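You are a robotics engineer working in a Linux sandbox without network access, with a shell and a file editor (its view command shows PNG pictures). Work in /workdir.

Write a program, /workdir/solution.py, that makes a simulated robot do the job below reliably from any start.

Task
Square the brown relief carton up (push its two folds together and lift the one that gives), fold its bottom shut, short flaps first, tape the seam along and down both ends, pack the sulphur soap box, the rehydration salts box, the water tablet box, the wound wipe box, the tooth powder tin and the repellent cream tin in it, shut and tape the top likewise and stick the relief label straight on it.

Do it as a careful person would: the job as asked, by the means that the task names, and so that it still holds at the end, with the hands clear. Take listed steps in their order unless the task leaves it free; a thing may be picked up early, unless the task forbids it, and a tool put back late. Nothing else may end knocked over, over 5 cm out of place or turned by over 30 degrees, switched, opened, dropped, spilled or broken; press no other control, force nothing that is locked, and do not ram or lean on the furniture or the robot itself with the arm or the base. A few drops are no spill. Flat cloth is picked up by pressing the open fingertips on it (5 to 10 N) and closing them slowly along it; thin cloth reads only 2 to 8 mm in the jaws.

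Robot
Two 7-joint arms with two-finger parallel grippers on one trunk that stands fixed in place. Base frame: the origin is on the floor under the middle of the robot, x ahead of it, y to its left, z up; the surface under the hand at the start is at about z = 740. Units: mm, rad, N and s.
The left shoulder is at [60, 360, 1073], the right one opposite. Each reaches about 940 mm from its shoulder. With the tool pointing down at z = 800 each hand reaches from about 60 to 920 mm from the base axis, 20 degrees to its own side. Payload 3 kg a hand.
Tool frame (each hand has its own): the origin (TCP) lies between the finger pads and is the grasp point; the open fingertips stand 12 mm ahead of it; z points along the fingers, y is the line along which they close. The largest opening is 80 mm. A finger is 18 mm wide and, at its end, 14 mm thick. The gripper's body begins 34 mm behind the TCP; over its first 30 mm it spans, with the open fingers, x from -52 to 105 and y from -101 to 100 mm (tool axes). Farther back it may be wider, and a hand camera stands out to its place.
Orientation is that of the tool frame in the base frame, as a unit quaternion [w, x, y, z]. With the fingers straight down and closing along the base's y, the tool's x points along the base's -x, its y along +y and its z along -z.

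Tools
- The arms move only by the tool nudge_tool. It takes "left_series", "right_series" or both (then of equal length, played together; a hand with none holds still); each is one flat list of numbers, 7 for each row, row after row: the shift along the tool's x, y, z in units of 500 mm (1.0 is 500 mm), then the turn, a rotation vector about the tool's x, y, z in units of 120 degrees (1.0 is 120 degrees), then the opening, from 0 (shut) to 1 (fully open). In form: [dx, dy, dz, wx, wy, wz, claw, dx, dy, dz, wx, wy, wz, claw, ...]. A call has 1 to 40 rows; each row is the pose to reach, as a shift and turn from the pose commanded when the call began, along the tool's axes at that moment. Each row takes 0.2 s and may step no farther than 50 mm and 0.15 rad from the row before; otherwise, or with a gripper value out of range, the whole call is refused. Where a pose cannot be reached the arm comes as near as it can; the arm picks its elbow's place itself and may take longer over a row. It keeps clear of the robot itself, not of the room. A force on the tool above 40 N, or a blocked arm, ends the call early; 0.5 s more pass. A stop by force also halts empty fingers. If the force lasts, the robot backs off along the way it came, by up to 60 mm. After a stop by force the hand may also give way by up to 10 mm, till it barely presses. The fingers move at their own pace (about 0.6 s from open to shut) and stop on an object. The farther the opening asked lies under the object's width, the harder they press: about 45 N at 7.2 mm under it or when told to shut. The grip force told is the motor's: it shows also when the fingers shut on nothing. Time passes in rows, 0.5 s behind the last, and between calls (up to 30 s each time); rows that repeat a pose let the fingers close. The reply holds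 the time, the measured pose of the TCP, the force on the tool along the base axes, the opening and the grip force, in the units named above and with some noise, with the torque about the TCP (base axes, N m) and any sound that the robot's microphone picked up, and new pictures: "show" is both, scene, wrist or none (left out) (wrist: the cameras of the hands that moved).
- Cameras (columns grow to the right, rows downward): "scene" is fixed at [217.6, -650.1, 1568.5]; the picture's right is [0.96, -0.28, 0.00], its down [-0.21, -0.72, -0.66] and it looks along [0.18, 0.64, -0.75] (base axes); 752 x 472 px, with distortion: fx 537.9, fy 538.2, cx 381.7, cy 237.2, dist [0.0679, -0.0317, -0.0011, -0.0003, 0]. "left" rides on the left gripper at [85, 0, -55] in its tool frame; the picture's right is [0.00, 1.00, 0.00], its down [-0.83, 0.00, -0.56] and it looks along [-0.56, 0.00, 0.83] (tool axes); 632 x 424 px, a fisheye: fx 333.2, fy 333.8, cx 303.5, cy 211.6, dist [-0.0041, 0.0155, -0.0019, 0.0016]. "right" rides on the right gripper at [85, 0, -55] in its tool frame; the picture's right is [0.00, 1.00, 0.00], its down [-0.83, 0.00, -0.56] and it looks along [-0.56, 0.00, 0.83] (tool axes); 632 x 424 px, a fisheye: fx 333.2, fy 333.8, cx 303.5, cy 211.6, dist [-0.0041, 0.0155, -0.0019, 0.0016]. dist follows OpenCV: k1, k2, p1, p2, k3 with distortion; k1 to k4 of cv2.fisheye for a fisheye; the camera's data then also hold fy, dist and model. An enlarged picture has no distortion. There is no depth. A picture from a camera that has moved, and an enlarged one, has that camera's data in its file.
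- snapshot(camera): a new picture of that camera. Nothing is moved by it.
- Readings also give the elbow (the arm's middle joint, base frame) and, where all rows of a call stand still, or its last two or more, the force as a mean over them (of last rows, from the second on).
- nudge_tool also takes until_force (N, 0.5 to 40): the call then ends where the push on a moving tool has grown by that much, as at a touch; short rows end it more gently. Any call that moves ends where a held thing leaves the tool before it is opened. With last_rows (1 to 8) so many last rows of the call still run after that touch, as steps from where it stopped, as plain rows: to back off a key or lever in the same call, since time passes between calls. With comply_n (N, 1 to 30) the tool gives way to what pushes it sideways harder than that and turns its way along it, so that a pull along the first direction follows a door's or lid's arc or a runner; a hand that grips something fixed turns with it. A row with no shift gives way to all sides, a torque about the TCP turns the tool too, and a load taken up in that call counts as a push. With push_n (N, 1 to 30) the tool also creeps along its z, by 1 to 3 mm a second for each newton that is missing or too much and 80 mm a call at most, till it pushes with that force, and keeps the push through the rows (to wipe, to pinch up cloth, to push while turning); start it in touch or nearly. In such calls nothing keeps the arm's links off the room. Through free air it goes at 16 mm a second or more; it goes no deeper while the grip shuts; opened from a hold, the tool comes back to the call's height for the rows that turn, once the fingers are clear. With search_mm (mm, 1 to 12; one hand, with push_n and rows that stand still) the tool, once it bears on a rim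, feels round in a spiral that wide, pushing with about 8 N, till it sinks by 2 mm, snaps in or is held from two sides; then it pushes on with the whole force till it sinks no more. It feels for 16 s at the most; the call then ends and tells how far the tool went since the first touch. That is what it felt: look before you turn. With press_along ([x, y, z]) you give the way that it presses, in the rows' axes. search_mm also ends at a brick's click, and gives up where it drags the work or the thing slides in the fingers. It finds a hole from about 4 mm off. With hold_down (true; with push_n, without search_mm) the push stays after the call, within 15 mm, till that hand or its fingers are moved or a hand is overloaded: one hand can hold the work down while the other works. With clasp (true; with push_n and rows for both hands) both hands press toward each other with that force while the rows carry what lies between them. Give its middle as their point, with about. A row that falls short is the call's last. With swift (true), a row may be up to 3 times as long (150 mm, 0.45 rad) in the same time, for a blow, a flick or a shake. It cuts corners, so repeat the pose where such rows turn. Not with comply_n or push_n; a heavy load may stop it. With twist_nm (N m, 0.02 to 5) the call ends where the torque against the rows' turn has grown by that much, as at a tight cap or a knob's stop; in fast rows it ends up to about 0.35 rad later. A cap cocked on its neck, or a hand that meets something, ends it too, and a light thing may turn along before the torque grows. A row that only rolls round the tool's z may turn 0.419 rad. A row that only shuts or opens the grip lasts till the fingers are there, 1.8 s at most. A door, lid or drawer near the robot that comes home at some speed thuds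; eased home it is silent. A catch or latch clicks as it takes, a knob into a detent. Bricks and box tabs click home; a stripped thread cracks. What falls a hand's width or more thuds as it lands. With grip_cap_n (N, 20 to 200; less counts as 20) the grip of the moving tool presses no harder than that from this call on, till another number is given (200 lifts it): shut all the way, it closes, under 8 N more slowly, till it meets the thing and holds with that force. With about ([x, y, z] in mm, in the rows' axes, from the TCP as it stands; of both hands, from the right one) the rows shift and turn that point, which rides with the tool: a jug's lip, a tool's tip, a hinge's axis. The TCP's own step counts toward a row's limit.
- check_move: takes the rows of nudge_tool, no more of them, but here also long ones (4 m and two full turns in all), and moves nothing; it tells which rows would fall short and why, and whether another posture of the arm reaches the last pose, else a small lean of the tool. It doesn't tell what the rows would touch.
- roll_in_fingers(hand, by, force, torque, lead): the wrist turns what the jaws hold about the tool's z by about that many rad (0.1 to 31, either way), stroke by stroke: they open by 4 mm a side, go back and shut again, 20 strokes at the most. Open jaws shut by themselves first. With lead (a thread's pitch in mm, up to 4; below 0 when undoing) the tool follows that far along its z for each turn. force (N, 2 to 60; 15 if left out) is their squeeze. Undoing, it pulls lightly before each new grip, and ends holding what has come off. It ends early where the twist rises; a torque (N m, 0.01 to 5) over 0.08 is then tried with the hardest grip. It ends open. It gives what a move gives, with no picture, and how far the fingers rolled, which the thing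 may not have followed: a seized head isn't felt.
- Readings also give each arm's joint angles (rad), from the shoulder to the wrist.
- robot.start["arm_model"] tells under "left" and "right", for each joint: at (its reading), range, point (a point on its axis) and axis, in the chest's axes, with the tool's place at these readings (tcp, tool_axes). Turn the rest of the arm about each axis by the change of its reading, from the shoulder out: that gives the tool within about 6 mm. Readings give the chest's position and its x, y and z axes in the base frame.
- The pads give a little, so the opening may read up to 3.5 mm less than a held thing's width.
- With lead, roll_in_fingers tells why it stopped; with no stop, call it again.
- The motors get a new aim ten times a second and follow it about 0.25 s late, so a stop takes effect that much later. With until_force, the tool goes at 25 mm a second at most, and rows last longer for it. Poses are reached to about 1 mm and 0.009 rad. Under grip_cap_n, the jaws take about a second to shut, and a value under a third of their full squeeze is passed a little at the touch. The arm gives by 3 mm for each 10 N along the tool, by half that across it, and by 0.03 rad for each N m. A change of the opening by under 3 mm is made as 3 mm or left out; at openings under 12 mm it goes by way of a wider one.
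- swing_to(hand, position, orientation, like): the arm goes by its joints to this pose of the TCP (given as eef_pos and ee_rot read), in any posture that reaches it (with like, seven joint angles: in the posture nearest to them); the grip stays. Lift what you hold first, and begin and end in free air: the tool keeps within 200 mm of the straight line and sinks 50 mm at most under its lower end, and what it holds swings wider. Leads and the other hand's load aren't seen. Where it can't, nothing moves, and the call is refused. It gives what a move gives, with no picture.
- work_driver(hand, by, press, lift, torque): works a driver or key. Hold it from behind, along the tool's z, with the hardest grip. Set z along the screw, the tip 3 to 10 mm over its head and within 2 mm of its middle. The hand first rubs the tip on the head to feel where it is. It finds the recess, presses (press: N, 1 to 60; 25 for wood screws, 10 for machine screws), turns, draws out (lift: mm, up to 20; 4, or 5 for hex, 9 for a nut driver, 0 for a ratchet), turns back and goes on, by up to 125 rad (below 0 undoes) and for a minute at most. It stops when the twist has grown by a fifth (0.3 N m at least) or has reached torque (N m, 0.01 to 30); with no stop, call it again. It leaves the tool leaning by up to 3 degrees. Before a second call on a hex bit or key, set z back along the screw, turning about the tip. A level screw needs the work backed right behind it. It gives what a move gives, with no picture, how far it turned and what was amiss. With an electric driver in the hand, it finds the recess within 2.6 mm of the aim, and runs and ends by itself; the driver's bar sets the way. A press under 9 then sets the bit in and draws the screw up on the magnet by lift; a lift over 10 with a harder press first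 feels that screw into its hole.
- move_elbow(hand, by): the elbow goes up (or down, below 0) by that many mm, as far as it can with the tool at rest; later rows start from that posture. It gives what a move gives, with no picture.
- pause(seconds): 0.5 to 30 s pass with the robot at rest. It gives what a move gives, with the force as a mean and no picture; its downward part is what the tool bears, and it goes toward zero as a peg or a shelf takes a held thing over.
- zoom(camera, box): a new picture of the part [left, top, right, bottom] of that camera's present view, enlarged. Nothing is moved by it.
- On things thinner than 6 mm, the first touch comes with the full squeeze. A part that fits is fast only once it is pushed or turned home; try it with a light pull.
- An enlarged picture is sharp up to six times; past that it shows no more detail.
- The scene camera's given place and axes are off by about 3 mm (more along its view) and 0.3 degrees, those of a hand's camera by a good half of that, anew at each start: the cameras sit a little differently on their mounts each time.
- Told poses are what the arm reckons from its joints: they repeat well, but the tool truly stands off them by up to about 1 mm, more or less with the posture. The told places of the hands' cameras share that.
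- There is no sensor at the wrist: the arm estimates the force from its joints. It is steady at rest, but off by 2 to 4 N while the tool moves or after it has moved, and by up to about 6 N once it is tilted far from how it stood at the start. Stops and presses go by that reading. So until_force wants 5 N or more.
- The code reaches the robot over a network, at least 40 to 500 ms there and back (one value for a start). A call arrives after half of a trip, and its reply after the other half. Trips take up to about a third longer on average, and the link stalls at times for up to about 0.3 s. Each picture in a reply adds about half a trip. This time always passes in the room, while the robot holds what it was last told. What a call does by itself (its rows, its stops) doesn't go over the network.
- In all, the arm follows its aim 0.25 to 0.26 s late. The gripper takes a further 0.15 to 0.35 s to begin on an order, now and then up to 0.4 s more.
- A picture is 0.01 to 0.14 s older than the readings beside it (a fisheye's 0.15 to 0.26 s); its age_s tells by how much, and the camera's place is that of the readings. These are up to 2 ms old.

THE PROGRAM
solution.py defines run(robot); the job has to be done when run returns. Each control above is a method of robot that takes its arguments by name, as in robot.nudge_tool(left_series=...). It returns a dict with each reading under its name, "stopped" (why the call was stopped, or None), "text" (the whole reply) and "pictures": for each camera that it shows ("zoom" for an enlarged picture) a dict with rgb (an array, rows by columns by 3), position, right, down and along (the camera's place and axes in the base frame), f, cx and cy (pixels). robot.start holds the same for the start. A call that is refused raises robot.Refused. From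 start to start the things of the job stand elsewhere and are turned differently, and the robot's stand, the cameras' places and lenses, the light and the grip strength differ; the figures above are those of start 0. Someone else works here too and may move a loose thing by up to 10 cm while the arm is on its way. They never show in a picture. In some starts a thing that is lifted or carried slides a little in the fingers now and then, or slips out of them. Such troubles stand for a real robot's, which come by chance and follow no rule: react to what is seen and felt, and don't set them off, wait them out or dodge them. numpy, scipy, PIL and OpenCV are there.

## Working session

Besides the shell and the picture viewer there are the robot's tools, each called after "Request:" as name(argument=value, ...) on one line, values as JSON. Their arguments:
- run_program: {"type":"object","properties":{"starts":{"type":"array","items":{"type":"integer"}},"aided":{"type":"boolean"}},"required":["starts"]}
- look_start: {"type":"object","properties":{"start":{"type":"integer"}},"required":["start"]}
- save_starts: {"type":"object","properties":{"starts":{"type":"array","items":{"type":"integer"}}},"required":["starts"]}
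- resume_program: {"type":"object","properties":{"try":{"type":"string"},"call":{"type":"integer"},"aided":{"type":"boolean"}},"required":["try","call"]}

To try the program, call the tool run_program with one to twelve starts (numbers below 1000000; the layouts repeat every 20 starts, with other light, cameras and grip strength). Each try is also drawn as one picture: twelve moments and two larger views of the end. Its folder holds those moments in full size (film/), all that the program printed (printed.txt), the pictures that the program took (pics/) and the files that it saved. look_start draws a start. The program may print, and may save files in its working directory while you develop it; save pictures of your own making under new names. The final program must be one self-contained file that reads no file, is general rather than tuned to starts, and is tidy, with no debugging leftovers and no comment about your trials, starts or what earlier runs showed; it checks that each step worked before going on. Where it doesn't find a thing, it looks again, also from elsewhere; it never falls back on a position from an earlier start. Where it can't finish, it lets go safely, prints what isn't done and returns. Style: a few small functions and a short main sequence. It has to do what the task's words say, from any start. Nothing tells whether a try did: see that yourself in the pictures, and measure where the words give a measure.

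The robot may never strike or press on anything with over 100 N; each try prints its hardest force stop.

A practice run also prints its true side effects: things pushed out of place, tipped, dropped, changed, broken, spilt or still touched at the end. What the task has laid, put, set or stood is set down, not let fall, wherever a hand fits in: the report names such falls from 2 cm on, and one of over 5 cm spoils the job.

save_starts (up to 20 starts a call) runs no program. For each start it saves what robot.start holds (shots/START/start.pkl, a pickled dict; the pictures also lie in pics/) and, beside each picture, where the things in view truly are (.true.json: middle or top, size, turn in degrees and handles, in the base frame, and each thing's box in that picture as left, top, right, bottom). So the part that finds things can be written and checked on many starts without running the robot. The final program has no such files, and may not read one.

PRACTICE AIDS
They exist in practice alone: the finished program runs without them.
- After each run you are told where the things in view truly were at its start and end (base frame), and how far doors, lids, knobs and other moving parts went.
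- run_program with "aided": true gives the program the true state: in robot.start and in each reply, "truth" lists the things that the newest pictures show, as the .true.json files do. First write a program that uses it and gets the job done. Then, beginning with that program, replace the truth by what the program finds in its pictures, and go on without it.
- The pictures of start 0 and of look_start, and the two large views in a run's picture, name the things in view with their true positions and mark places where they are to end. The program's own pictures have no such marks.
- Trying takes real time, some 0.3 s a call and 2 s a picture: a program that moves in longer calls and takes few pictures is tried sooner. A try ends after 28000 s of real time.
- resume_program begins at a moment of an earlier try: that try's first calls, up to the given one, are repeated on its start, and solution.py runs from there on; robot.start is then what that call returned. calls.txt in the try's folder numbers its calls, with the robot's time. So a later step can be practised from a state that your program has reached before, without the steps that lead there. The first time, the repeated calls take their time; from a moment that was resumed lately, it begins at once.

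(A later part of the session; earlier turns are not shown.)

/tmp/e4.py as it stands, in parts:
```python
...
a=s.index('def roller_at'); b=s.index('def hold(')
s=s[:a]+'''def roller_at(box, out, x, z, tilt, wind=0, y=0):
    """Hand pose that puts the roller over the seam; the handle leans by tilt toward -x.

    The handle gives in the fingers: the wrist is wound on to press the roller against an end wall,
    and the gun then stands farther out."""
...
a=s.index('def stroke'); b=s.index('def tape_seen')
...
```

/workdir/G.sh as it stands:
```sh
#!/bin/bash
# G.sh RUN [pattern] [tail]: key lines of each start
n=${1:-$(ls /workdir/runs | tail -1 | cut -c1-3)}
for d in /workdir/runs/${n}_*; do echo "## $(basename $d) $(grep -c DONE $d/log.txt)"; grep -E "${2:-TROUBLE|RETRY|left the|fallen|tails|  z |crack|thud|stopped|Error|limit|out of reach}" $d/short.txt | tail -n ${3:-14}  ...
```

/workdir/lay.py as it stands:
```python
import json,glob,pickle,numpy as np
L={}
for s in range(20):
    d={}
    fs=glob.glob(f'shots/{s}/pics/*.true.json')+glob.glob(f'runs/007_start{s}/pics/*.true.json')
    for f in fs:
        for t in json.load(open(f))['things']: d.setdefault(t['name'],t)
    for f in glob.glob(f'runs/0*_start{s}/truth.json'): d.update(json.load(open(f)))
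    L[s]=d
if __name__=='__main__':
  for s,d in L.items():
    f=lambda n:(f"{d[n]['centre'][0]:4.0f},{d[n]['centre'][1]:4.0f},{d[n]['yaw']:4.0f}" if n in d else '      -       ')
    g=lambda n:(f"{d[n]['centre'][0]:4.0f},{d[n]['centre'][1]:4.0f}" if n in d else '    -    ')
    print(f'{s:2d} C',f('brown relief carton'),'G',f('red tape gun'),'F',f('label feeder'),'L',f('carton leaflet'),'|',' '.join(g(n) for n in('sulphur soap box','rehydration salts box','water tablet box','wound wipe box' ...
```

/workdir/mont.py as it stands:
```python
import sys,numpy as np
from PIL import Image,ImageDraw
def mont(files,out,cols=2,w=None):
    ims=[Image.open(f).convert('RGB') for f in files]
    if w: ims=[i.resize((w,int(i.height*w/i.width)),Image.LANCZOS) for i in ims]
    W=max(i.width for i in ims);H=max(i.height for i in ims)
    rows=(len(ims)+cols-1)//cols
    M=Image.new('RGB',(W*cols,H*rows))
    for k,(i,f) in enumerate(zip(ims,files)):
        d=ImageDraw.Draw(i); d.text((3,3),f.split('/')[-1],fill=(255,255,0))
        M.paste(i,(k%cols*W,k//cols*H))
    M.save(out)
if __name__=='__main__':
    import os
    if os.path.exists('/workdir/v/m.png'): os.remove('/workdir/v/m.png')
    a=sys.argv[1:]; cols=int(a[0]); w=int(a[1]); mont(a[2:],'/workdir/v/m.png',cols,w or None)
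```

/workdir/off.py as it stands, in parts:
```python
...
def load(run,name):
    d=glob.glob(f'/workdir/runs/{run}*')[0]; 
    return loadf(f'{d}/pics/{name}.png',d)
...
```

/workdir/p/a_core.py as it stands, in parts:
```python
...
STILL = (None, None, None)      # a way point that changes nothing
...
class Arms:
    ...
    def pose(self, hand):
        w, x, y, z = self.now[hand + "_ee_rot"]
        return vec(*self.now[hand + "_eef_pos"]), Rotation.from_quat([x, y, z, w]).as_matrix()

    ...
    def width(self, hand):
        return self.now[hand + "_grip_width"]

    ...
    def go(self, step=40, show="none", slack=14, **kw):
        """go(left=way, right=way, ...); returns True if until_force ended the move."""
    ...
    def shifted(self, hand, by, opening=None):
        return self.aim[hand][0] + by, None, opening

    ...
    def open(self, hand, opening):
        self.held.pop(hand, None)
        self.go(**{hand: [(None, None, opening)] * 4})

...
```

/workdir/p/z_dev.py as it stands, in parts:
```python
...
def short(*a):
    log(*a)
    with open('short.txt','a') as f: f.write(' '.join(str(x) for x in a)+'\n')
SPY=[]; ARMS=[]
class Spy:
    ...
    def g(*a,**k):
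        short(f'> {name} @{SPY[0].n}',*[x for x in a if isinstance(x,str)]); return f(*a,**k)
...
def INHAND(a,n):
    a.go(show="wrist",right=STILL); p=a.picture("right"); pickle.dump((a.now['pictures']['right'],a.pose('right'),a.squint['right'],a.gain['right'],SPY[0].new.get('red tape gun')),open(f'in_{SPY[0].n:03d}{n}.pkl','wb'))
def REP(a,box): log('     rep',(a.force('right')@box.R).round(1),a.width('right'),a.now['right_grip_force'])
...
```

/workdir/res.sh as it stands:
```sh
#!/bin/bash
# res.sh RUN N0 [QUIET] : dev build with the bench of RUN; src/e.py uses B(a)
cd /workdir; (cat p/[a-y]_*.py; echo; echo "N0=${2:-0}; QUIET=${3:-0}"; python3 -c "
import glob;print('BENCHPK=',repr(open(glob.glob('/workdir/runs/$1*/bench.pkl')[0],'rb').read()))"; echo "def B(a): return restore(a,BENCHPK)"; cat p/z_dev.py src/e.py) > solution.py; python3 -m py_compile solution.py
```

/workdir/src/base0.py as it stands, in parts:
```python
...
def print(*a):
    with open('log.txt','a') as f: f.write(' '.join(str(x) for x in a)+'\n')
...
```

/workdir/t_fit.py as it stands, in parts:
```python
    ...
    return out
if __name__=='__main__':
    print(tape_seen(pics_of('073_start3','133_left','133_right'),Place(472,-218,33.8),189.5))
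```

```bash
cd /workdir; ./G.sh 126 "MOVED|TROUBLE|RETRY|REFUSED|left the|fallen|tails|  tape|crack|thud|stopped|Error|limit|out of reach|leant|> stroke|drag_gun|turn_gun" 30 | cut -c1-200; python3 t_leaf.py 1 126 | grep -v "no leaf"
```

```text
## 126_start0 1
41[88] r[374,-596,796] F[0,-1,2] w0.0 q[-0.3,0.3,-0.2,2.6,1.7,0.2,-2.1] in row 6 (right hand): the held thing left the tool; the commanded pose is now the measured one
  fallen@57 [465, -515, -2, 26, 2, 359] 12134 | [428,-523,769] y-1 t0
  fallen@69 [463, -516, -2, 29, 1, 1] 12132 | [428,-523,769] y-1 t0
> stroke @169
   183 TEXT ['the right upper arm leant on something, up to 16 N', 'heard: rip']
   184 TEXT ['the right upper arm leant on something, up to 10 N']
  tails,centre [66, 22, 1.1, 1.9]
  tape [1.  1.  0.6]
RETRY 197 the tape does not lie as it should ['tape_shut:1167']
> stroke @224
225[603] r[369,-594,1000] F[0,-1,2] w0.0 q[-1.0,-0.5,0.3,2.8,0.6,0.6,-1.1] in row 5 (right hand): the held thing left the tool; the commanded pose is now the measured one
   225 TEXT ['heard: thud']
  fallen@241 [397, -624, 5, 28, 2, 0] 11897 | [362,-635,769] y5 t0
  tails,centre [64, 22, 0.3, 1.1]
  tape [1.  1.  0.6]
RETRY 244 the tape does not lie as it should ['tape_shut:1167']
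> stroke @271
  tails,centre [64, 62, 1.1, 2.6]
  tape [1. 1. 1.]
> stroke @474
  tails,centre [23, 46, 1.9, 0.3]
  tape [1. 1. 1.]
## 126_start1 1
> stroke @110
  tails,centre [63, 63, 1.1, -0.4]
  tape [1. 1. 1.]
> stroke @315
  tails,centre [90, 22, 1.1, -0.4]
  tape [1. 1. 1.]
## 126_start12 1
> stroke @107
  tails,centre [64, 60, 1.1, 0.3]
  tape [1. 1. 1.]
   146 TEXT ['the right wrist leant on something, up to 8 N']
> stroke @350
  tails,centre [90, 32, 0.3, -0.4]
  tape [1. 1. 1.]
## 126_start2 0
> stroke @136
158[438] r[519,-526,1048] F[0,0,-4] w0.0 q[-0.9,0.6,0.4,1.5,0.4,2.2,0.6] in row 8 (right hand): the held thing left the tool; the commanded pose is now the measured one
   158 TEXT ['heard: thud']
  fallen@174 [641, -352, 207, 31, 0, -5] 8370 | 
  fallen@186 [536, -207, 229, 183, -57, 62] 12615 | 
  fallen@198 [525, -232, 189, 199, -23, 133] 12680 | 
> drag_gun @198
  fallen@216 [530, -257, 178, 192, -26, 143] 11951 | 
> drag_gun @216
  fallen@234 [532, -276, 187, 176, -27, 133] 10164 | 
> drag_gun @234
  fallen@252 [524, -329, 196, 165, -27, 125] 12025 | 
  fallen@264 [500, -337, 196, 192, -25, 128] 12028 | 
> drag_gun @264
  fallen@282 [503, -364, 184, 188, -29, 141] 12264 | 
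> turn_gun @282
285[732] r[591,-380,958] F[0,0,-2] q[-0.4,0.2,0.2,2.1,0.6,1.2,-3.5] in row 2 (right hand): the force on the tool passed its limit at 40 N (the readings are from after the stop); the commande
RETRY 285 stopped in row 2 (right hand): the force on the tool passed its limit at 40 N (the readings are from after the stop); the commanded pose is now the measured one ['tape_shut:1164', 'use_gun:1
   294 TEXT ['left hand out of reach, approached as far as the arm can: row 1 (row 1: the arm would meet the other arm; short by 12.0 mm and 0.035 rad)']
RETRY 294 a pose was out of reach ['tape_shut:1159', 'flatten:1091']
   303 TEXT ['left hand out of reach, approached as far as the arm can: row 17 (row 17: the arm would meet the other arm; short by 3.0 mm and 0.017 rad)']
   306 TEXT ['left hand out of reach, approached as far as the arm can: row 4 (row 4: the arm would meet the other arm; short by 10.0 mm and 0.0 rad)']
RETRY 306 a pose was out of reach ['tape_shut:1159', 'flatten:1094']
   307 TEXT ['left hand out of reach, approached as far as the arm can: row 6 (row 6: the arm would meet the other arm; short by 10.0 mm and 0.0 rad)']
   321 TEXT ['left hand out of reach, approached as far as the arm can: row 4 (row 4: the arm would meet the other arm; short by 9.0 mm and 0.0 rad)']
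TROUBLE 321 a pose was out of reach ['steps:1573', 'attempt:1476', 'tape_shut:1159', 'flatten:1094', 'check:32']
## 126_start4 0
26[47] r[477,-661,794] F[0,0,-3] w21.6 q[-1.3,0.5,0.5,2.5,-0.4,0.0,-0.5] in row 4 (right hand): the force on the tool passed its limit at 40 N (the readings are from after the stop); the commande
RETRY 26 stopped in row 4 (right hand): the force on the tool passed its limit at 40 N (the readings are from after the stop); the commanded pose is now the measured one ['use_gun:1049', 'lay_gun:1037
29[53] r[444,-799,882] F[2,0,-3] w21.6 q[-1.8,0.5,0.9,2.2,-0.3,0.4,-0.8] in row 8 (right hand): the force on the tool passed its limit at 40 N (the readings are from after the stop); the commande
RETRY 29 stopped in row 8 (right hand): the force on the tool passed its limit at 40 N (the readings are from after the stop); the commanded pose is now the measured one ['park_gun:1171', 'move_gun:10
30[54] r[443,-799,864] F[-2,9,2] w21.6 q[-1.7,0.5,0.8,2.2,-0.3,0.4,-0.8] in row 5 (right hand): the force on the tool passed its limit at 40 N (the readings are from after the stop); the commande
RETRY 45 a thing was nowhere to be seen ['park_gun:1171', 'move_gun:1065', 'search:622']
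RETRY 59 a thing was nowhere to be seen ['park_gun:1171', 'move_gun:1065', 'search:622']
TROUBLE 73 a thing was nowhere to be seen ['steps:1573', 'attempt:1476', 'park_gun:1171', 'move_gun:1065', 'search:622']
## 126_start9 1
> stroke @123
  tails,centre [64, 62, 1.9, 0.3]
  tape [1. 1. 1.]
286[726] l[663,230,961] F[0,-1,1] q[0.2,0.3,0.0,1.9,-0.0,0.9,-0.8] in row 6 (left hand): the held thing left the tool; the commanded pose is now the measured one
   286 TEXT ['heard: thud']
> stroke @373
375[964]S r[579,-587,982] F[3,0,-1] w0.0 q[-0.5,0.2,0.0,2.0,0.0,1.1,0.0] (right hand): the held thing left the tool; the commanded pose is now the measured one
   375 TEXT ['stopped (right hand): the held thing left the tool; the commanded pose is now the measured one']
  fallen@391 [597, -622, 335, 27, 2, -1] 11885 | [560,-614,769] y-23 t0
  tails,centre [72, 70, -37.9, 36.4]
  tape [0.  0.1 0. ]
RETRY 394 the tape does not lie as it should ['tape_shut:1167']
> stroke @421
   443 TEXT ['heard: thud']
  tails,centre [90, 76, 1.1, -0.4]
  tape [1. 1. 1.]
126_start12 [ 772. -321.] -11.0 [('turn the carton ', 'r', 19, 'bulge', '142'), ('tape the top ', 'r', 4, 'wrist', '353')]
126_start9 [ 857. -230.] 0.0 []
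```

```bash
cd /workdir && sed -n '/^edges/,/^31\[/p' runs/126_start4/log.txt | cut -c1-170; echo; sed -n '/^178\[/,/^192\[/p' runs/126_start0/log.txt | cut -c1-150; echo; sed -n '/^140\[/,/^149\[/p' runs/126_start12/log.txt | cut -c1-170;  grep -E "^edges" runs/126_start{0,2,12}/log.txt
```

```text
edges 320.0 -816.0 460.0 802.0 open (435,-129,0.0) park (520,-639,0.0) spot (510,-199,33.0) worth 65
>> make room for the carton @8
>> lay the tape gun ready @8
9[22] r[477,-260,1197] F[1,0,0] q[0.1,-0.4,0.1,2.2,0.0,1.4,0.2] 
10[24]S r[537,-449,1057] F[1,0,1] q[-0.2,-0.1,-0.0,2.2,-0.0,1.1,0.0] 
11[25] r[537,-450,1057] F[2,1,0] q[-0.2,-0.1,-0.0,2.2,-0.0,1.1,0.0] 
12[27] r[536,-451,1057] F[2,1,0] q[-0.2,-0.1,-0.0,2.2,-0.0,1.1,0.0] 
  fit@12 gun (579,-460,-22.5)  0.96 | [579,-460,769] y-22 t0
> take_gun @12
13[28] r[536,-451,1057] F[2,1,0] q[-0.2,-0.1,-0.0,2.2,-0.0,1.1,0.0] 
14[29]S r[536,-451,1057] F[2,1,0] q[-0.2,-0.1,-0.0,2.2,-0.0,1.1,0.0] 
15[30] r[536,-451,1057] F[2,1,0] q[-0.2,-0.1,-0.0,2.2,-0.0,1.1,0.0] 
16[30] r[536,-451,1057] F[2,1,0] q[-0.2,-0.1,-0.0,2.2,-0.0,1.1,0.0] 
  fit@16 gun (579,-459,-22.1)  0.96 | [579,-460,769] y-22 t0
17[31] r[536,-451,1057] F[2,1,0] q[-0.2,-0.1,-0.0,2.2,-0.0,1.1,0.0] 
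18[33]S r[530,-460,1010] F[1,0,1] q[0.3,-0.3,-0.5,2.6,-0.4,0.5,0.5] 
19[35] r[530,-460,840] F[0,0,1] q[0.1,0.3,-0.3,2.6,0.1,-0.0,0.1] 
20[36] r[530,-460,840] F[0,0,0] q[0.1,0.3,-0.3,2.6,0.1,-0.0,0.1] 
  fit@20 gun (581,-461,-22.1)  0.89 | [579,-460,769] y-22 t0
21[37] r[531,-460,815] F[1,-2,0] q[0.0,0.3,-0.2,2.6,0.1,-0.1,0.1] 
22[39] r[531,-460,770] F[2,-1,1] q[-0.1,0.5,-0.1,2.6,0.1,-0.2,0.1] 
23[41] r[530,-460,770] F[3,-2,2] w21.9 q[-0.1,0.5,-0.1,2.6,0.1,-0.2,0.1] 
24[43] r[531,-460,800] F[1,-1,0] w21.6 q[-0.0,0.4,-0.2,2.6,0.1,-0.1,0.1] 
25[45] r[476,-660,797] F[0,0,11] w21.6 q[-1.3,0.5,0.5,2.5,-0.4,0.0,-0.5] 
26[47] r[477,-661,794] F[0,0,-3] w21.6 q[-1.3,0.5,0.5,2.5,-0.4,0.0,-0.5] in row 4 (right hand): the force on the tool passed its limit at 40 N (the readings are from afte
RETRY 26 stopped in row 4 (right hand): the force on the tool passed its limit at 40 N (the readings are from after the stop); the commanded pose is now the measured one 
27[48] l[478,310,1196] F[-2,-1,-2] q[0.0,-0.4,0.1,2.2,0.0,1.4,0.1] 
28[50] r[457,-680,882] F[1,-1,-3] w21.6 q[-1.8,0.3,1.0,2.5,-0.2,0.2,-0.6] 
29[53] r[444,-799,882] F[2,0,-3] w21.6 q[-1.8,0.5,0.9,2.2,-0.3,0.4,-0.8] in row 8 (right hand): the force on the tool passed its limit at 40 N (the readings are from afte
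RETRY 29 stopped in row 8 (right hand): the force on the tool passed its limit at 40 N (the readings are from after the stop); the commanded pose is now the measured one 
30[54] r[443,-799,864] F[-2,9,2] w21.6 q[-1.7,0.5,0.8,2.2,-0.3,0.4,-0.8] in row 5 (right hand): the force on the tool passed its limit at 40 N (the readings are from afte
31[56] r[443,-799,864] F[0,1,1] q[-1.7,0.5,0.8,2.2,-0.3,0.4,-0.8] 

178[500] l[532,-60,978] F[-2,4,0] q[0.9,0.2,-0.1,2.1,0.3,0.5,-0.5] 
179[501] l[531,-60,946] F[-2,3,2] q[0.8,0.3,-0.1,2.1,0.3,0.4,-0.5] 
180[504] l[532,-61,943] F[-3,2,14] q[0.8,0.3,-0.1,2.1,0.3,0.4,-0.5] 
181[506] r[417,-176,1128] F[1,3,6] w21.8 q[-0.7,-0.2,0.6,2.3,1.0,1.9,0.7] 
   181 TEXT ['heard: rip']
     rep [2.3 1.8 6.1] 21.8 44.5
  z 0.4 5.8 44.5
182[509] r[274,-271,1061] F[1,0,-1] w21.8 q[-0.7,-0.5,0.3,2.8,0.9,2.0,-0.6] 
183[513] r[258,-284,1036] F[4,-6,0] w22.3 q[-0.7,-0.4,0.2,2.9,0.8,2.0,-0.7] 
   183 TEXT ['the right upper arm leant on something, up to 16 N', 'heard: rip']
     rep [-0.2 -7.7 -0.4] 22.3 44.9
184[515] r[255,-284,1000] F[-7,-6,0] w22.7 q[-0.7,-0.3,0.2,2.9,0.8,1.9,-0.8] 
   184 TEXT ['the right upper arm leant on something, up to 10 N']
     rep [-9.1 -1.2  0.4] 22.7 44.9
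185[517] r[268,-275,1015] F[-4,-5,-1] w22.7 q[-0.7,-0.4,0.3,2.9,0.9,1.9,-0.7] 
     rep [-6.4 -2.  -0.6] 22.7 45.0
186[518] r[280,-267,1030] F[-3,-3,-3] w22.7 q[-0.7,-0.4,0.3,2.8,0.9,1.9,-0.5] 
     rep [-4.6 -0.9 -2.7] 22.7 45.0
187[520] r[290,-260,1040] F[-3,-2,-1] w22.7 q[-0.7,-0.4,0.4,2.8,0.9,1.9,-0.4] 
     rep [-3.9 -0.4 -1.4] 22.7 44.8
188[521] r[299,-254,1047] F[-4,-4,-1] w22.7 q[-0.7,-0.4,0.4,2.8,0.9,1.9,-0.3] 
   188 TEXT ['heard: snap']
     rep [-5.4 -0.9 -0.6] 22.7 44.9
189[524] r[328,-235,1145] F[2,0,-1] w21.8 q[-0.7,-0.5,0.4,2.6,1.0,2.1,0.3] 
190[527] l[420,69,1057] F[-3,3,1] q[0.8,-0.4,-0.1,2.6,0.1,0.6,-0.4] 
191[529] r[512,-425,1014] F[1,2,-2] w21.8 q[-0.7,0.5,0.4,1.8,0.5,2.0,0.6] 
192[534] r[369,-593,790] F[-1,0,-2] w21.8 q[-0.6,0.3,0.1,2.6,1.7,0.1,-2.2] 

140[384]S l[324,-110,1084] F[0,1,1] q[0.8,-0.2,0.2,2.5,2.2,0.8,0.7] 
141[388]S r[568,-411,1090] F[-2,1,-2] q[0.0,0.7,-0.6,1.4,1.1,2.6,-2.6] 
142[390] l[346,-144,851] F[0,1,0] q[0.8,0.5,0.1,2.4,2.4,1.1,0.2] r[548,-379,860] F[0,-2,-1] q[0.2,0.9,-0.7,1.7,1.0,2.0,-2.9] 
143[392] l[363,-170,850] F[-10,12,4] q[0.8,0.5,0.1,2.3,2.4,1.0,0.2] r[531,-354,862] F[8,-13,-1] q[0.3,0.8,-0.7,1.8,1.0,2.0,-2.9] 
144[398] l[395,-135,927] F[-3,16,-1] q[0.7,0.4,0.1,2.2,1.8,1.2,0.5] r[474,-369,934] F[2,-15,-1] q[0.4,0.7,-0.9,2.1,1.2,2.3,-1.1] 
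145[402] l[393,-138,853] F[-3,15,0] q[0.8,0.5,0.0,2.2,1.7,0.7,0.7] r[474,-368,859] F[2,-12,0] q[0.4,1.0,-0.9,2.1,1.3,2.3,0.1] 
146[405] l[394,-139,810] F[-2,14,13] q[0.8,0.6,0.0,2.1,1.8,0.8,0.5] r[475,-370,813] F[2,-20,11] q[0.3,1.1,-0.8,2.0,1.4,2.3,0.0] 
   146 TEXT ['the right wrist leant on something, up to 8 N']
147[406] l[387,-118,806] F[0,1,1] q[0.8,0.5,0.0,2.2,1.8,0.8,0.5] r[478,-387,812] F[0,1,0] q[0.3,1.1,-0.8,1.9,1.3,2.3,0.0] 
148[409] l[378,-68,1084] F[-1,2,-1] q[0.8,-0.2,-0.1,2.4,1.3,0.9,1.2] r[486,-437,1090] F[0,0,-1] q[0.4,0.6,-1.2,2.0,1.2,2.6,0.4] 
149[412]S r[455,-486,1227] F[0,0,-1] q[0.3,-0.5,-0.6,2.1,-0.0,1.5,-1.8] 
runs/126_start0/log.txt:edges 220.0 -768.0 504.0 682.0 open (390,-66,0.0) park (420,-576,0.0) spot (480,-136,33.0) worth 36
runs/126_start2/log.txt:edges 372.0 -964.0 308.0 798.0 open (487,-279,0.0) park (572,-789,0.0) spot (502,-254,33.0) worth 11
runs/126_start12/log.txt:edges 220.0 -912.0 356.0 718.0 open (390,-182,0.0) park (420,-692,0.0) spot (470,-262,33.0) worth 57
```

View /workdir/runs/126_start4/film.png

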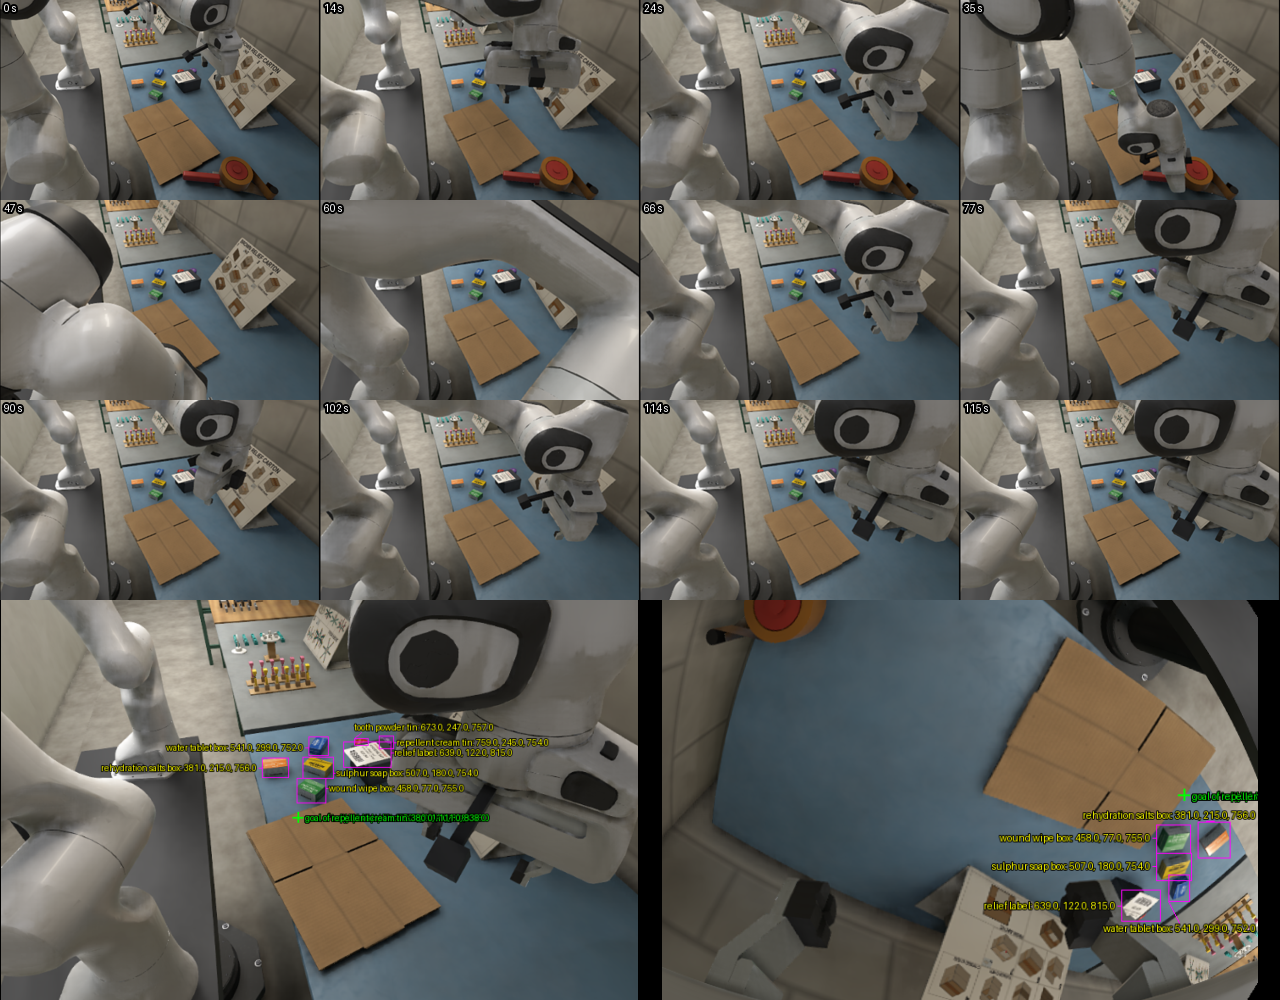

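```bash
cd /workdir && cat > src/e.py <<'EOF'
def main(a):
    b=B(a); a.held={'right':21.6}
    def rep(tag):
        a.go(show="wrist",right=STILL); g=SPY[0].new.get('red tape gun'); short(tag,a.pose('right')[0],g and {k:g[k] for k in g if k in('centre','yaw','tilt','size','top')},a.width('right'))
    rep('a')
    a.go(right=a.shifted('right',40*Z),step=10); rep('b')
    a.robot.snapshot(camera='scene')
EOF
./res.sh 126_start4 25; sed -n 23,28p runs/126_start4/calls.txt | cut -c1-120
```

```text
23 41.2 s nudge_tool
24 43.2 s nudge_tool
25 45.4 s nudge_tool
26 46.8 s nudge_tool
27 47.7 s nudge_tool
28 50.1 s nudge_tool
```

Request:
resume_program(try="126_start4", call=25, aided=true)

```text
start 4: the program ran to its end; ended at 50 s after 4 calls; force stops 0; side effects: relief gun is still touched; picture: runs/127_start4/film.png
truly, at the start (base frame, mm): brown relief carton middle [419.0, -103.0, 742.0], turned -78.0 degrees; sulphur soap box middle [507.0, 180.0, 754.0], turned 135.0 degrees; brown relief carton inside top [380.0, -111.0, 838.0], turned -78.0 degrees; rehydration salts box middle [381.0, 215.0, 756.0], turned 175.0 degrees; water tablet box middle [541.0, 299.0, 752.0], turned 54.0 degrees; wound wipe box middle [458.0, 77.0, 755.0], turned 129.0 degrees; tooth powder tin middle [673.0, 247.0, 757.0], turned -121.0 degrees; repellent cream tin middle [759.0, 245.0, 754.0], turned -87.0 degrees; relief label middle [639.0, 122.0, 815.0], turned -83.0 degrees; brown relief carton back top flap middle [549.0, -270.0, 752.0], turned to 0.0 degrees (shut 90.0, open 0.0); brown relief carton right top flap middle [548.0, -286.0, 745.0], turned to -0.0 degrees (shut 90.0, open 0.0); brown relief carton back wall middle [457.0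, -289.0, 752.0], turned to 178.0 degrees (shut 90.0, open 0.0); brown relief carton right wall middle [460.0, -304.0, 745.0], turned to 2.0 degrees (shut 90.0, open 0.0); brown relief carton front top flap middle [511.0, -84.0, 742.0], turned to 0.0 degrees (shut 90.0, open 0.0); brown relief carton left top flap middle [504.0, -70.0, 749.0], turned to 0.0 degrees (shut 90.0, open 0.0); red tape gun middle [579.0, -460.0, 769.0], turned -22.0 degrees
truly, at the end (base frame, mm): brown relief carton middle [419.0, -103.0, 742.0], turned -78.0 degrees; sulphur soap box middle [507.0, 180.0, 754.0], turned 135.0 degrees; brown relief carton inside top [380.0, -111.0, 838.0], turned -78.0 degrees; rehydration salts box middle [381.0, 215.0, 756.0], turned 175.0 degrees; water tablet box middle [541.0, 299.0, 752.0], turned 54.0 degrees; wound wipe box middle [458.0, 77.0, 755.0], turned 129.0 degrees; tooth powder tin middle [673.0, 247.0, 757.0], turned -121.0 degrees; repellent cream tin middle [759.0, 245.0, 754.0], turned -87.0 degrees; relief label middle [639.0, 122.0, 815.0], turned -83.0 degrees; red tape gun middle [516.0, -642.0, 793.0], turned 0.0 degrees; brown relief carton right wall middle [460.0, -304.0, 745.0], turned to 2.0 degrees (shut 90.0, open 0.0); brown relief carton back bottom flap middle [365.0, -308.0, 752.0], turned to 0.0 degrees (shut 90.0, open 0.0); brown relief carton back wall middle [457.0, -289.0, 752.0], turned to 178.0 degrees (shut 90.0, open 0.0); brown relief carton right top flap middle [548.0, -286.0, 745.0], turned to -0.0 degrees (shut 90.0, open 0.0); brown relief carton back top flap middle [549.0, -270.0, 752.0], turned to 0.0 degrees (shut 90.0, open 0.0)
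truly, parts that move: brown relief carton back top flap turns from 90 (shut) to 0 (open) degrees: 0 at the start, 0 to 0 on the way, 0 at the end; brown relief carton right top flap turns from 90 (shut) to 0 (open) degrees: -0 at the start, -0 to -0 on the way, -0 at the end; brown relief carton back wall turns from 90 (shut) to 0 (open) degrees: 178 at the start, 178 to 178 on the way, 178 at the end; brown relief carton right wall turns from 90 (shut) to 0 (open) degrees: 2 at the start, 2 to 2 on the way, 2 at the end; brown relief carton front top flap turns from 90 (shut) to 0 (open) degrees: 0 at the start, 0 to 0 on the way, 0 at the end; brown relief carton left top flap turns from 90 (shut) to 0 (open) degrees: 0 at the start, 0 to 0 on the way, 0 at the end; brown relief carton back bottom flap turns from 90 (shut) to 0 (open) degrees: 0 at the start, 0 to 0 on the way, 0 at the end; brown relief carton right bottom flap turns from 90 (shut) to 0 (open) degrees: -0 at the start, -0 to -0 on the way, -0 at the end
```

```bash
cd /workdir && cat runs/127_start4/short.txt; ls runs/127_start4/pics | grep png; ls runs/*/in_*.pkl | head -30; python3 mont.py 2 632 runs/127_start4/pics/*[1-9]_right.png
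```

```text
a [ 476.5 -659.6  797.6] {'centre': [520.0, -642.0, 769.0], 'size': [307.0, 125.0, 58.0], 'yaw': 0.0, 'tilt': 0} 21.6
b [ 476.1 -658.4  830.3] {'centre': [516.0, -642.0, 793.0], 'size': [307.0, 125.0, 58.0], 'yaw': 0.0, 'tilt': 10} 21.6
034_right.png
037_right.png
038_scene.png
runs/100_start10/in_040a.pkl
runs/100_start10/in_042b.pkl
runs/100_start10/in_126a.pkl
runs/100_start10/in_128b.pkl
runs/100_start10/in_131c.pkl
runs/100_start10/in_150d.pkl
runs/100_start10/in_309a.pkl
runs/100_start10/in_311b.pkl
runs/100_start10/in_314c.pkl
runs/100_start10/in_333d.pkl
runs/100_start12/in_028a.pkl
runs/100_start12/in_030b.pkl
runs/100_start12/in_113a.pkl
runs/100_start12/in_115b.pkl
runs/100_start12/in_118c.pkl
runs/100_start12/in_136d.pkl
runs/100_start12/in_167a.pkl
runs/100_start12/in_169b.pkl
runs/100_start12/in_172c.pkl
runs/100_start12/in_190d.pkl
runs/100_start12/in_222a.pkl
runs/100_start12/in_224b.pkl
runs/100_start12/in_227c.pkl
runs/100_start12/in_246d.pkl
runs/100_start12/in_278a.pkl
runs/100_start12/in_280b.pkl
runs/100_start12/in_283c.pkl
runs/100_start12/in_301d.pkl
runs/100_start2/in_053a.pkl
runs/100_start2/in_055b.pkl
```

View /workdir/v/m.png

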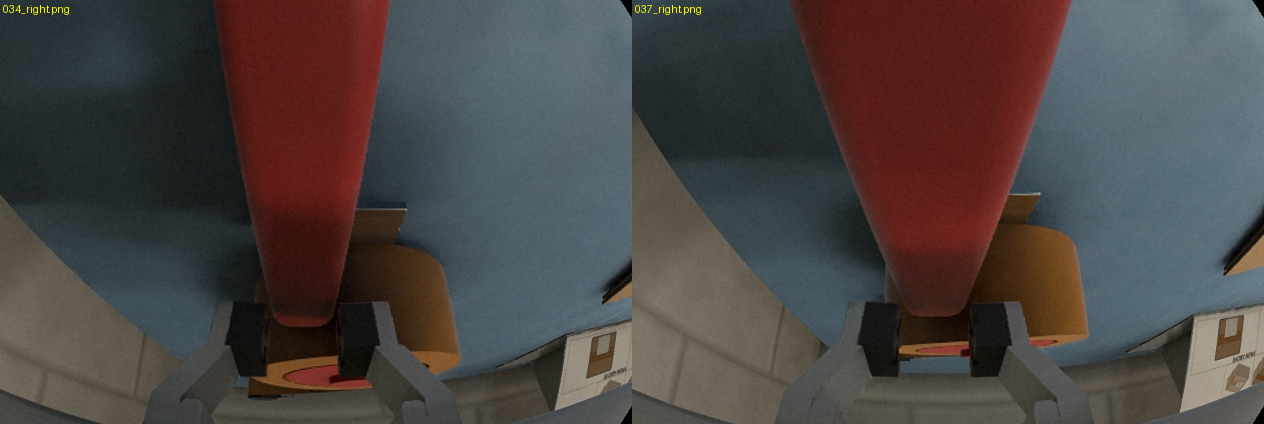

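```bash
cd /workdir && python3 mont.py 1 900 runs/126_start2/fallen_{174,186,198,282}.jpg; sed -n '/^154\[/,/^160\[/p' runs/126_start2/log.txt | cut -c1-200;  sed -n '/^199\[/,/^205\[/p;/^283\[/,/^286\[/p' runs/126_start2/log.txt | cut -c1-200
```

```text
154[429] r[309,-378,1038] F[-3,-3,-5] w22.8 q[-0.9,-0.2,0.3,2.6,0.6,2.0,-0.5] 
     rep [-4.  -0.4 -5.4] 22.8 40.4
155[431] r[318,-371,1045] F[-5,-2,-7] w22.8 q[-1.0,-0.2,0.4,2.5,0.7,2.0,-0.4] 
   155 TEXT ['heard: snap']
     rep [-5.2  1.1 -7.2] 22.8 40.0
156[434] r[345,-354,1142] F[0,-1,-6] w22.1 q[-1.0,-0.3,0.4,2.4,0.7,2.2,0.1] 
157[436] l[433,-47,1054] F[0,0,-2] q[0.3,-0.1,0.5,2.4,0.2,0.6,-0.3] 
158[438] r[519,-526,1048] F[0,0,-4] w0.0 q[-0.9,0.6,0.4,1.5,0.4,2.2,0.6] in row 8 (right hand): the held thing left the tool; the commanded pose is now the measured one
   158 TEXT ['heard: thud']
159[440] r[519,-526,1047] F[1,0,-5] q[-0.9,0.6,0.4,1.5,0.4,2.2,0.6] 
> recover_gun @159
160[441] l[433,-47,1054] F[-1,0,-1] q[0.3,-0.1,0.5,2.3,0.2,0.6,-0.3] 
199[532] r[484,-307,1144] F[-1,-1,-1] q[0.1,-0.4,-0.0,2.3,-0.0,1.3,-1.0] 
200[534]S r[525,-233,1045] F[1,-1,-1] q[0.2,-0.2,0.0,2.3,0.0,1.0,-0.8] 
201[537] r[526,-231,1045] F[1,-1,-2] q[0.3,-0.2,0.0,2.3,0.0,1.0,-0.8] 
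202[538] r[525,-230,1015] F[1,-1,0] q[0.3,-0.1,0.0,2.4,0.0,0.9,-0.8] 
203[541] r[526,-230,988] F[1,0,-1] q[0.2,-0.1,0.0,2.4,0.0,0.8,-0.8] 
204[545] r[537,-360,939] F[5,2,8] q[0.1,-0.0,-0.1,2.5,0.0,0.7,-1.1] 
205[546] r[536,-361,1009] F[0,0,-1] q[0.1,-0.1,-0.1,2.4,-0.0,0.9,-1.0] 
283[726] r[455,-407,1146] F[1,0,-1] q[-0.1,-0.5,-0.0,2.4,-0.0,1.3,-0.9] 
284[730]S r[592,-380,1010] F[-1,-1,1] q[-0.4,0.2,0.2,2.1,0.6,1.2,-3.4] 
285[732] r[591,-380,958] F[0,0,-2] q[-0.4,0.2,0.2,2.1,0.6,1.2,-3.5] in row 2 (right hand): the force on the tool passed its limit at 40 N (the readings are from after the stop); the commande
RETRY 285 stopped in row 2 (right hand): the force on the tool passed its limit at 40 N (the readings are from after the stop); the commanded pose is now the measured one ['tape_shut:1164', 'use_gun:1
286[733] l[449,541,1100] F[-1,0,-1] q[-0.4,-0.4,-0.0,2.4,-0.0,1.1,-0.4] 
```

View /workdir/v/m.png

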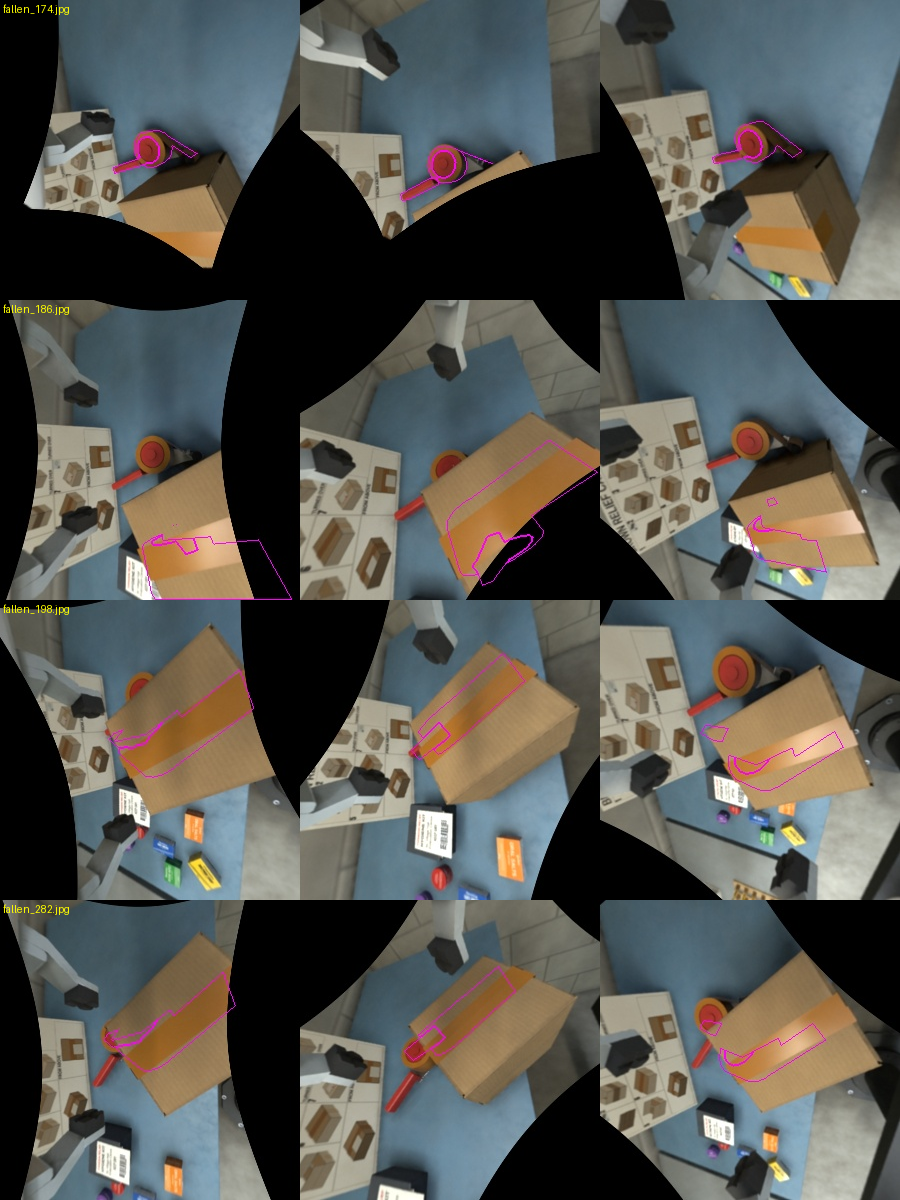

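```bash
cd /workdir && cat > t_in.py <<'EOF'
from off import *
def get(f):
    pic,pose,sq,gain,t=pickle.load(open(f,'rb'))
    axes=np.array([pic["right"], pic["down"], pic["along"]])
    return dict(pic, axes=Rotation.from_rotvec(sq).as_matrix().T @ axes, opening=22,rgb=cv2.GaussianBlur(np.float32(pic["rgb"] * gain), (0, 0), 0.7)),pose,t
if __name__=='__main__':
    fs=sorted(glob.glob('runs/100_start*/in_*.pkl')); print(len(fs),[f[14:-4] for f in fs if 'c.' in f])
    ims=[]
    for f in [f for f in fs if 'start10/in_1' in f or 'start12/in_1[13]' in f or 'start2/in_' in f][:8]+[f for f in fs if 'c.' in f][2:10]:
        pic,pose,t=get(f); im=cv2.resize(np.uint8(np.clip(pic['rgb'][...,::-1]*1.3,0,255)),(316,212)); cv2.putText(im,f[14:-4],(2,12),0,.4,(0,255,255)); ims.append(im)
    cv2.imwrite('v/m.png',np.vstack([np.hstack(ims[i:i+4]) for i in range(0,16,4)]))
EOF
python3 t_in.py
```

```text
65 ['10/in_131c', '10/in_314c', '12/in_118c', '12/in_172c', '12/in_227c', '12/in_283c', '2/in_143c', '2/in_378c', '3/in_118c', '3/in_344c', '4/in_114c', '4/in_297c']
```

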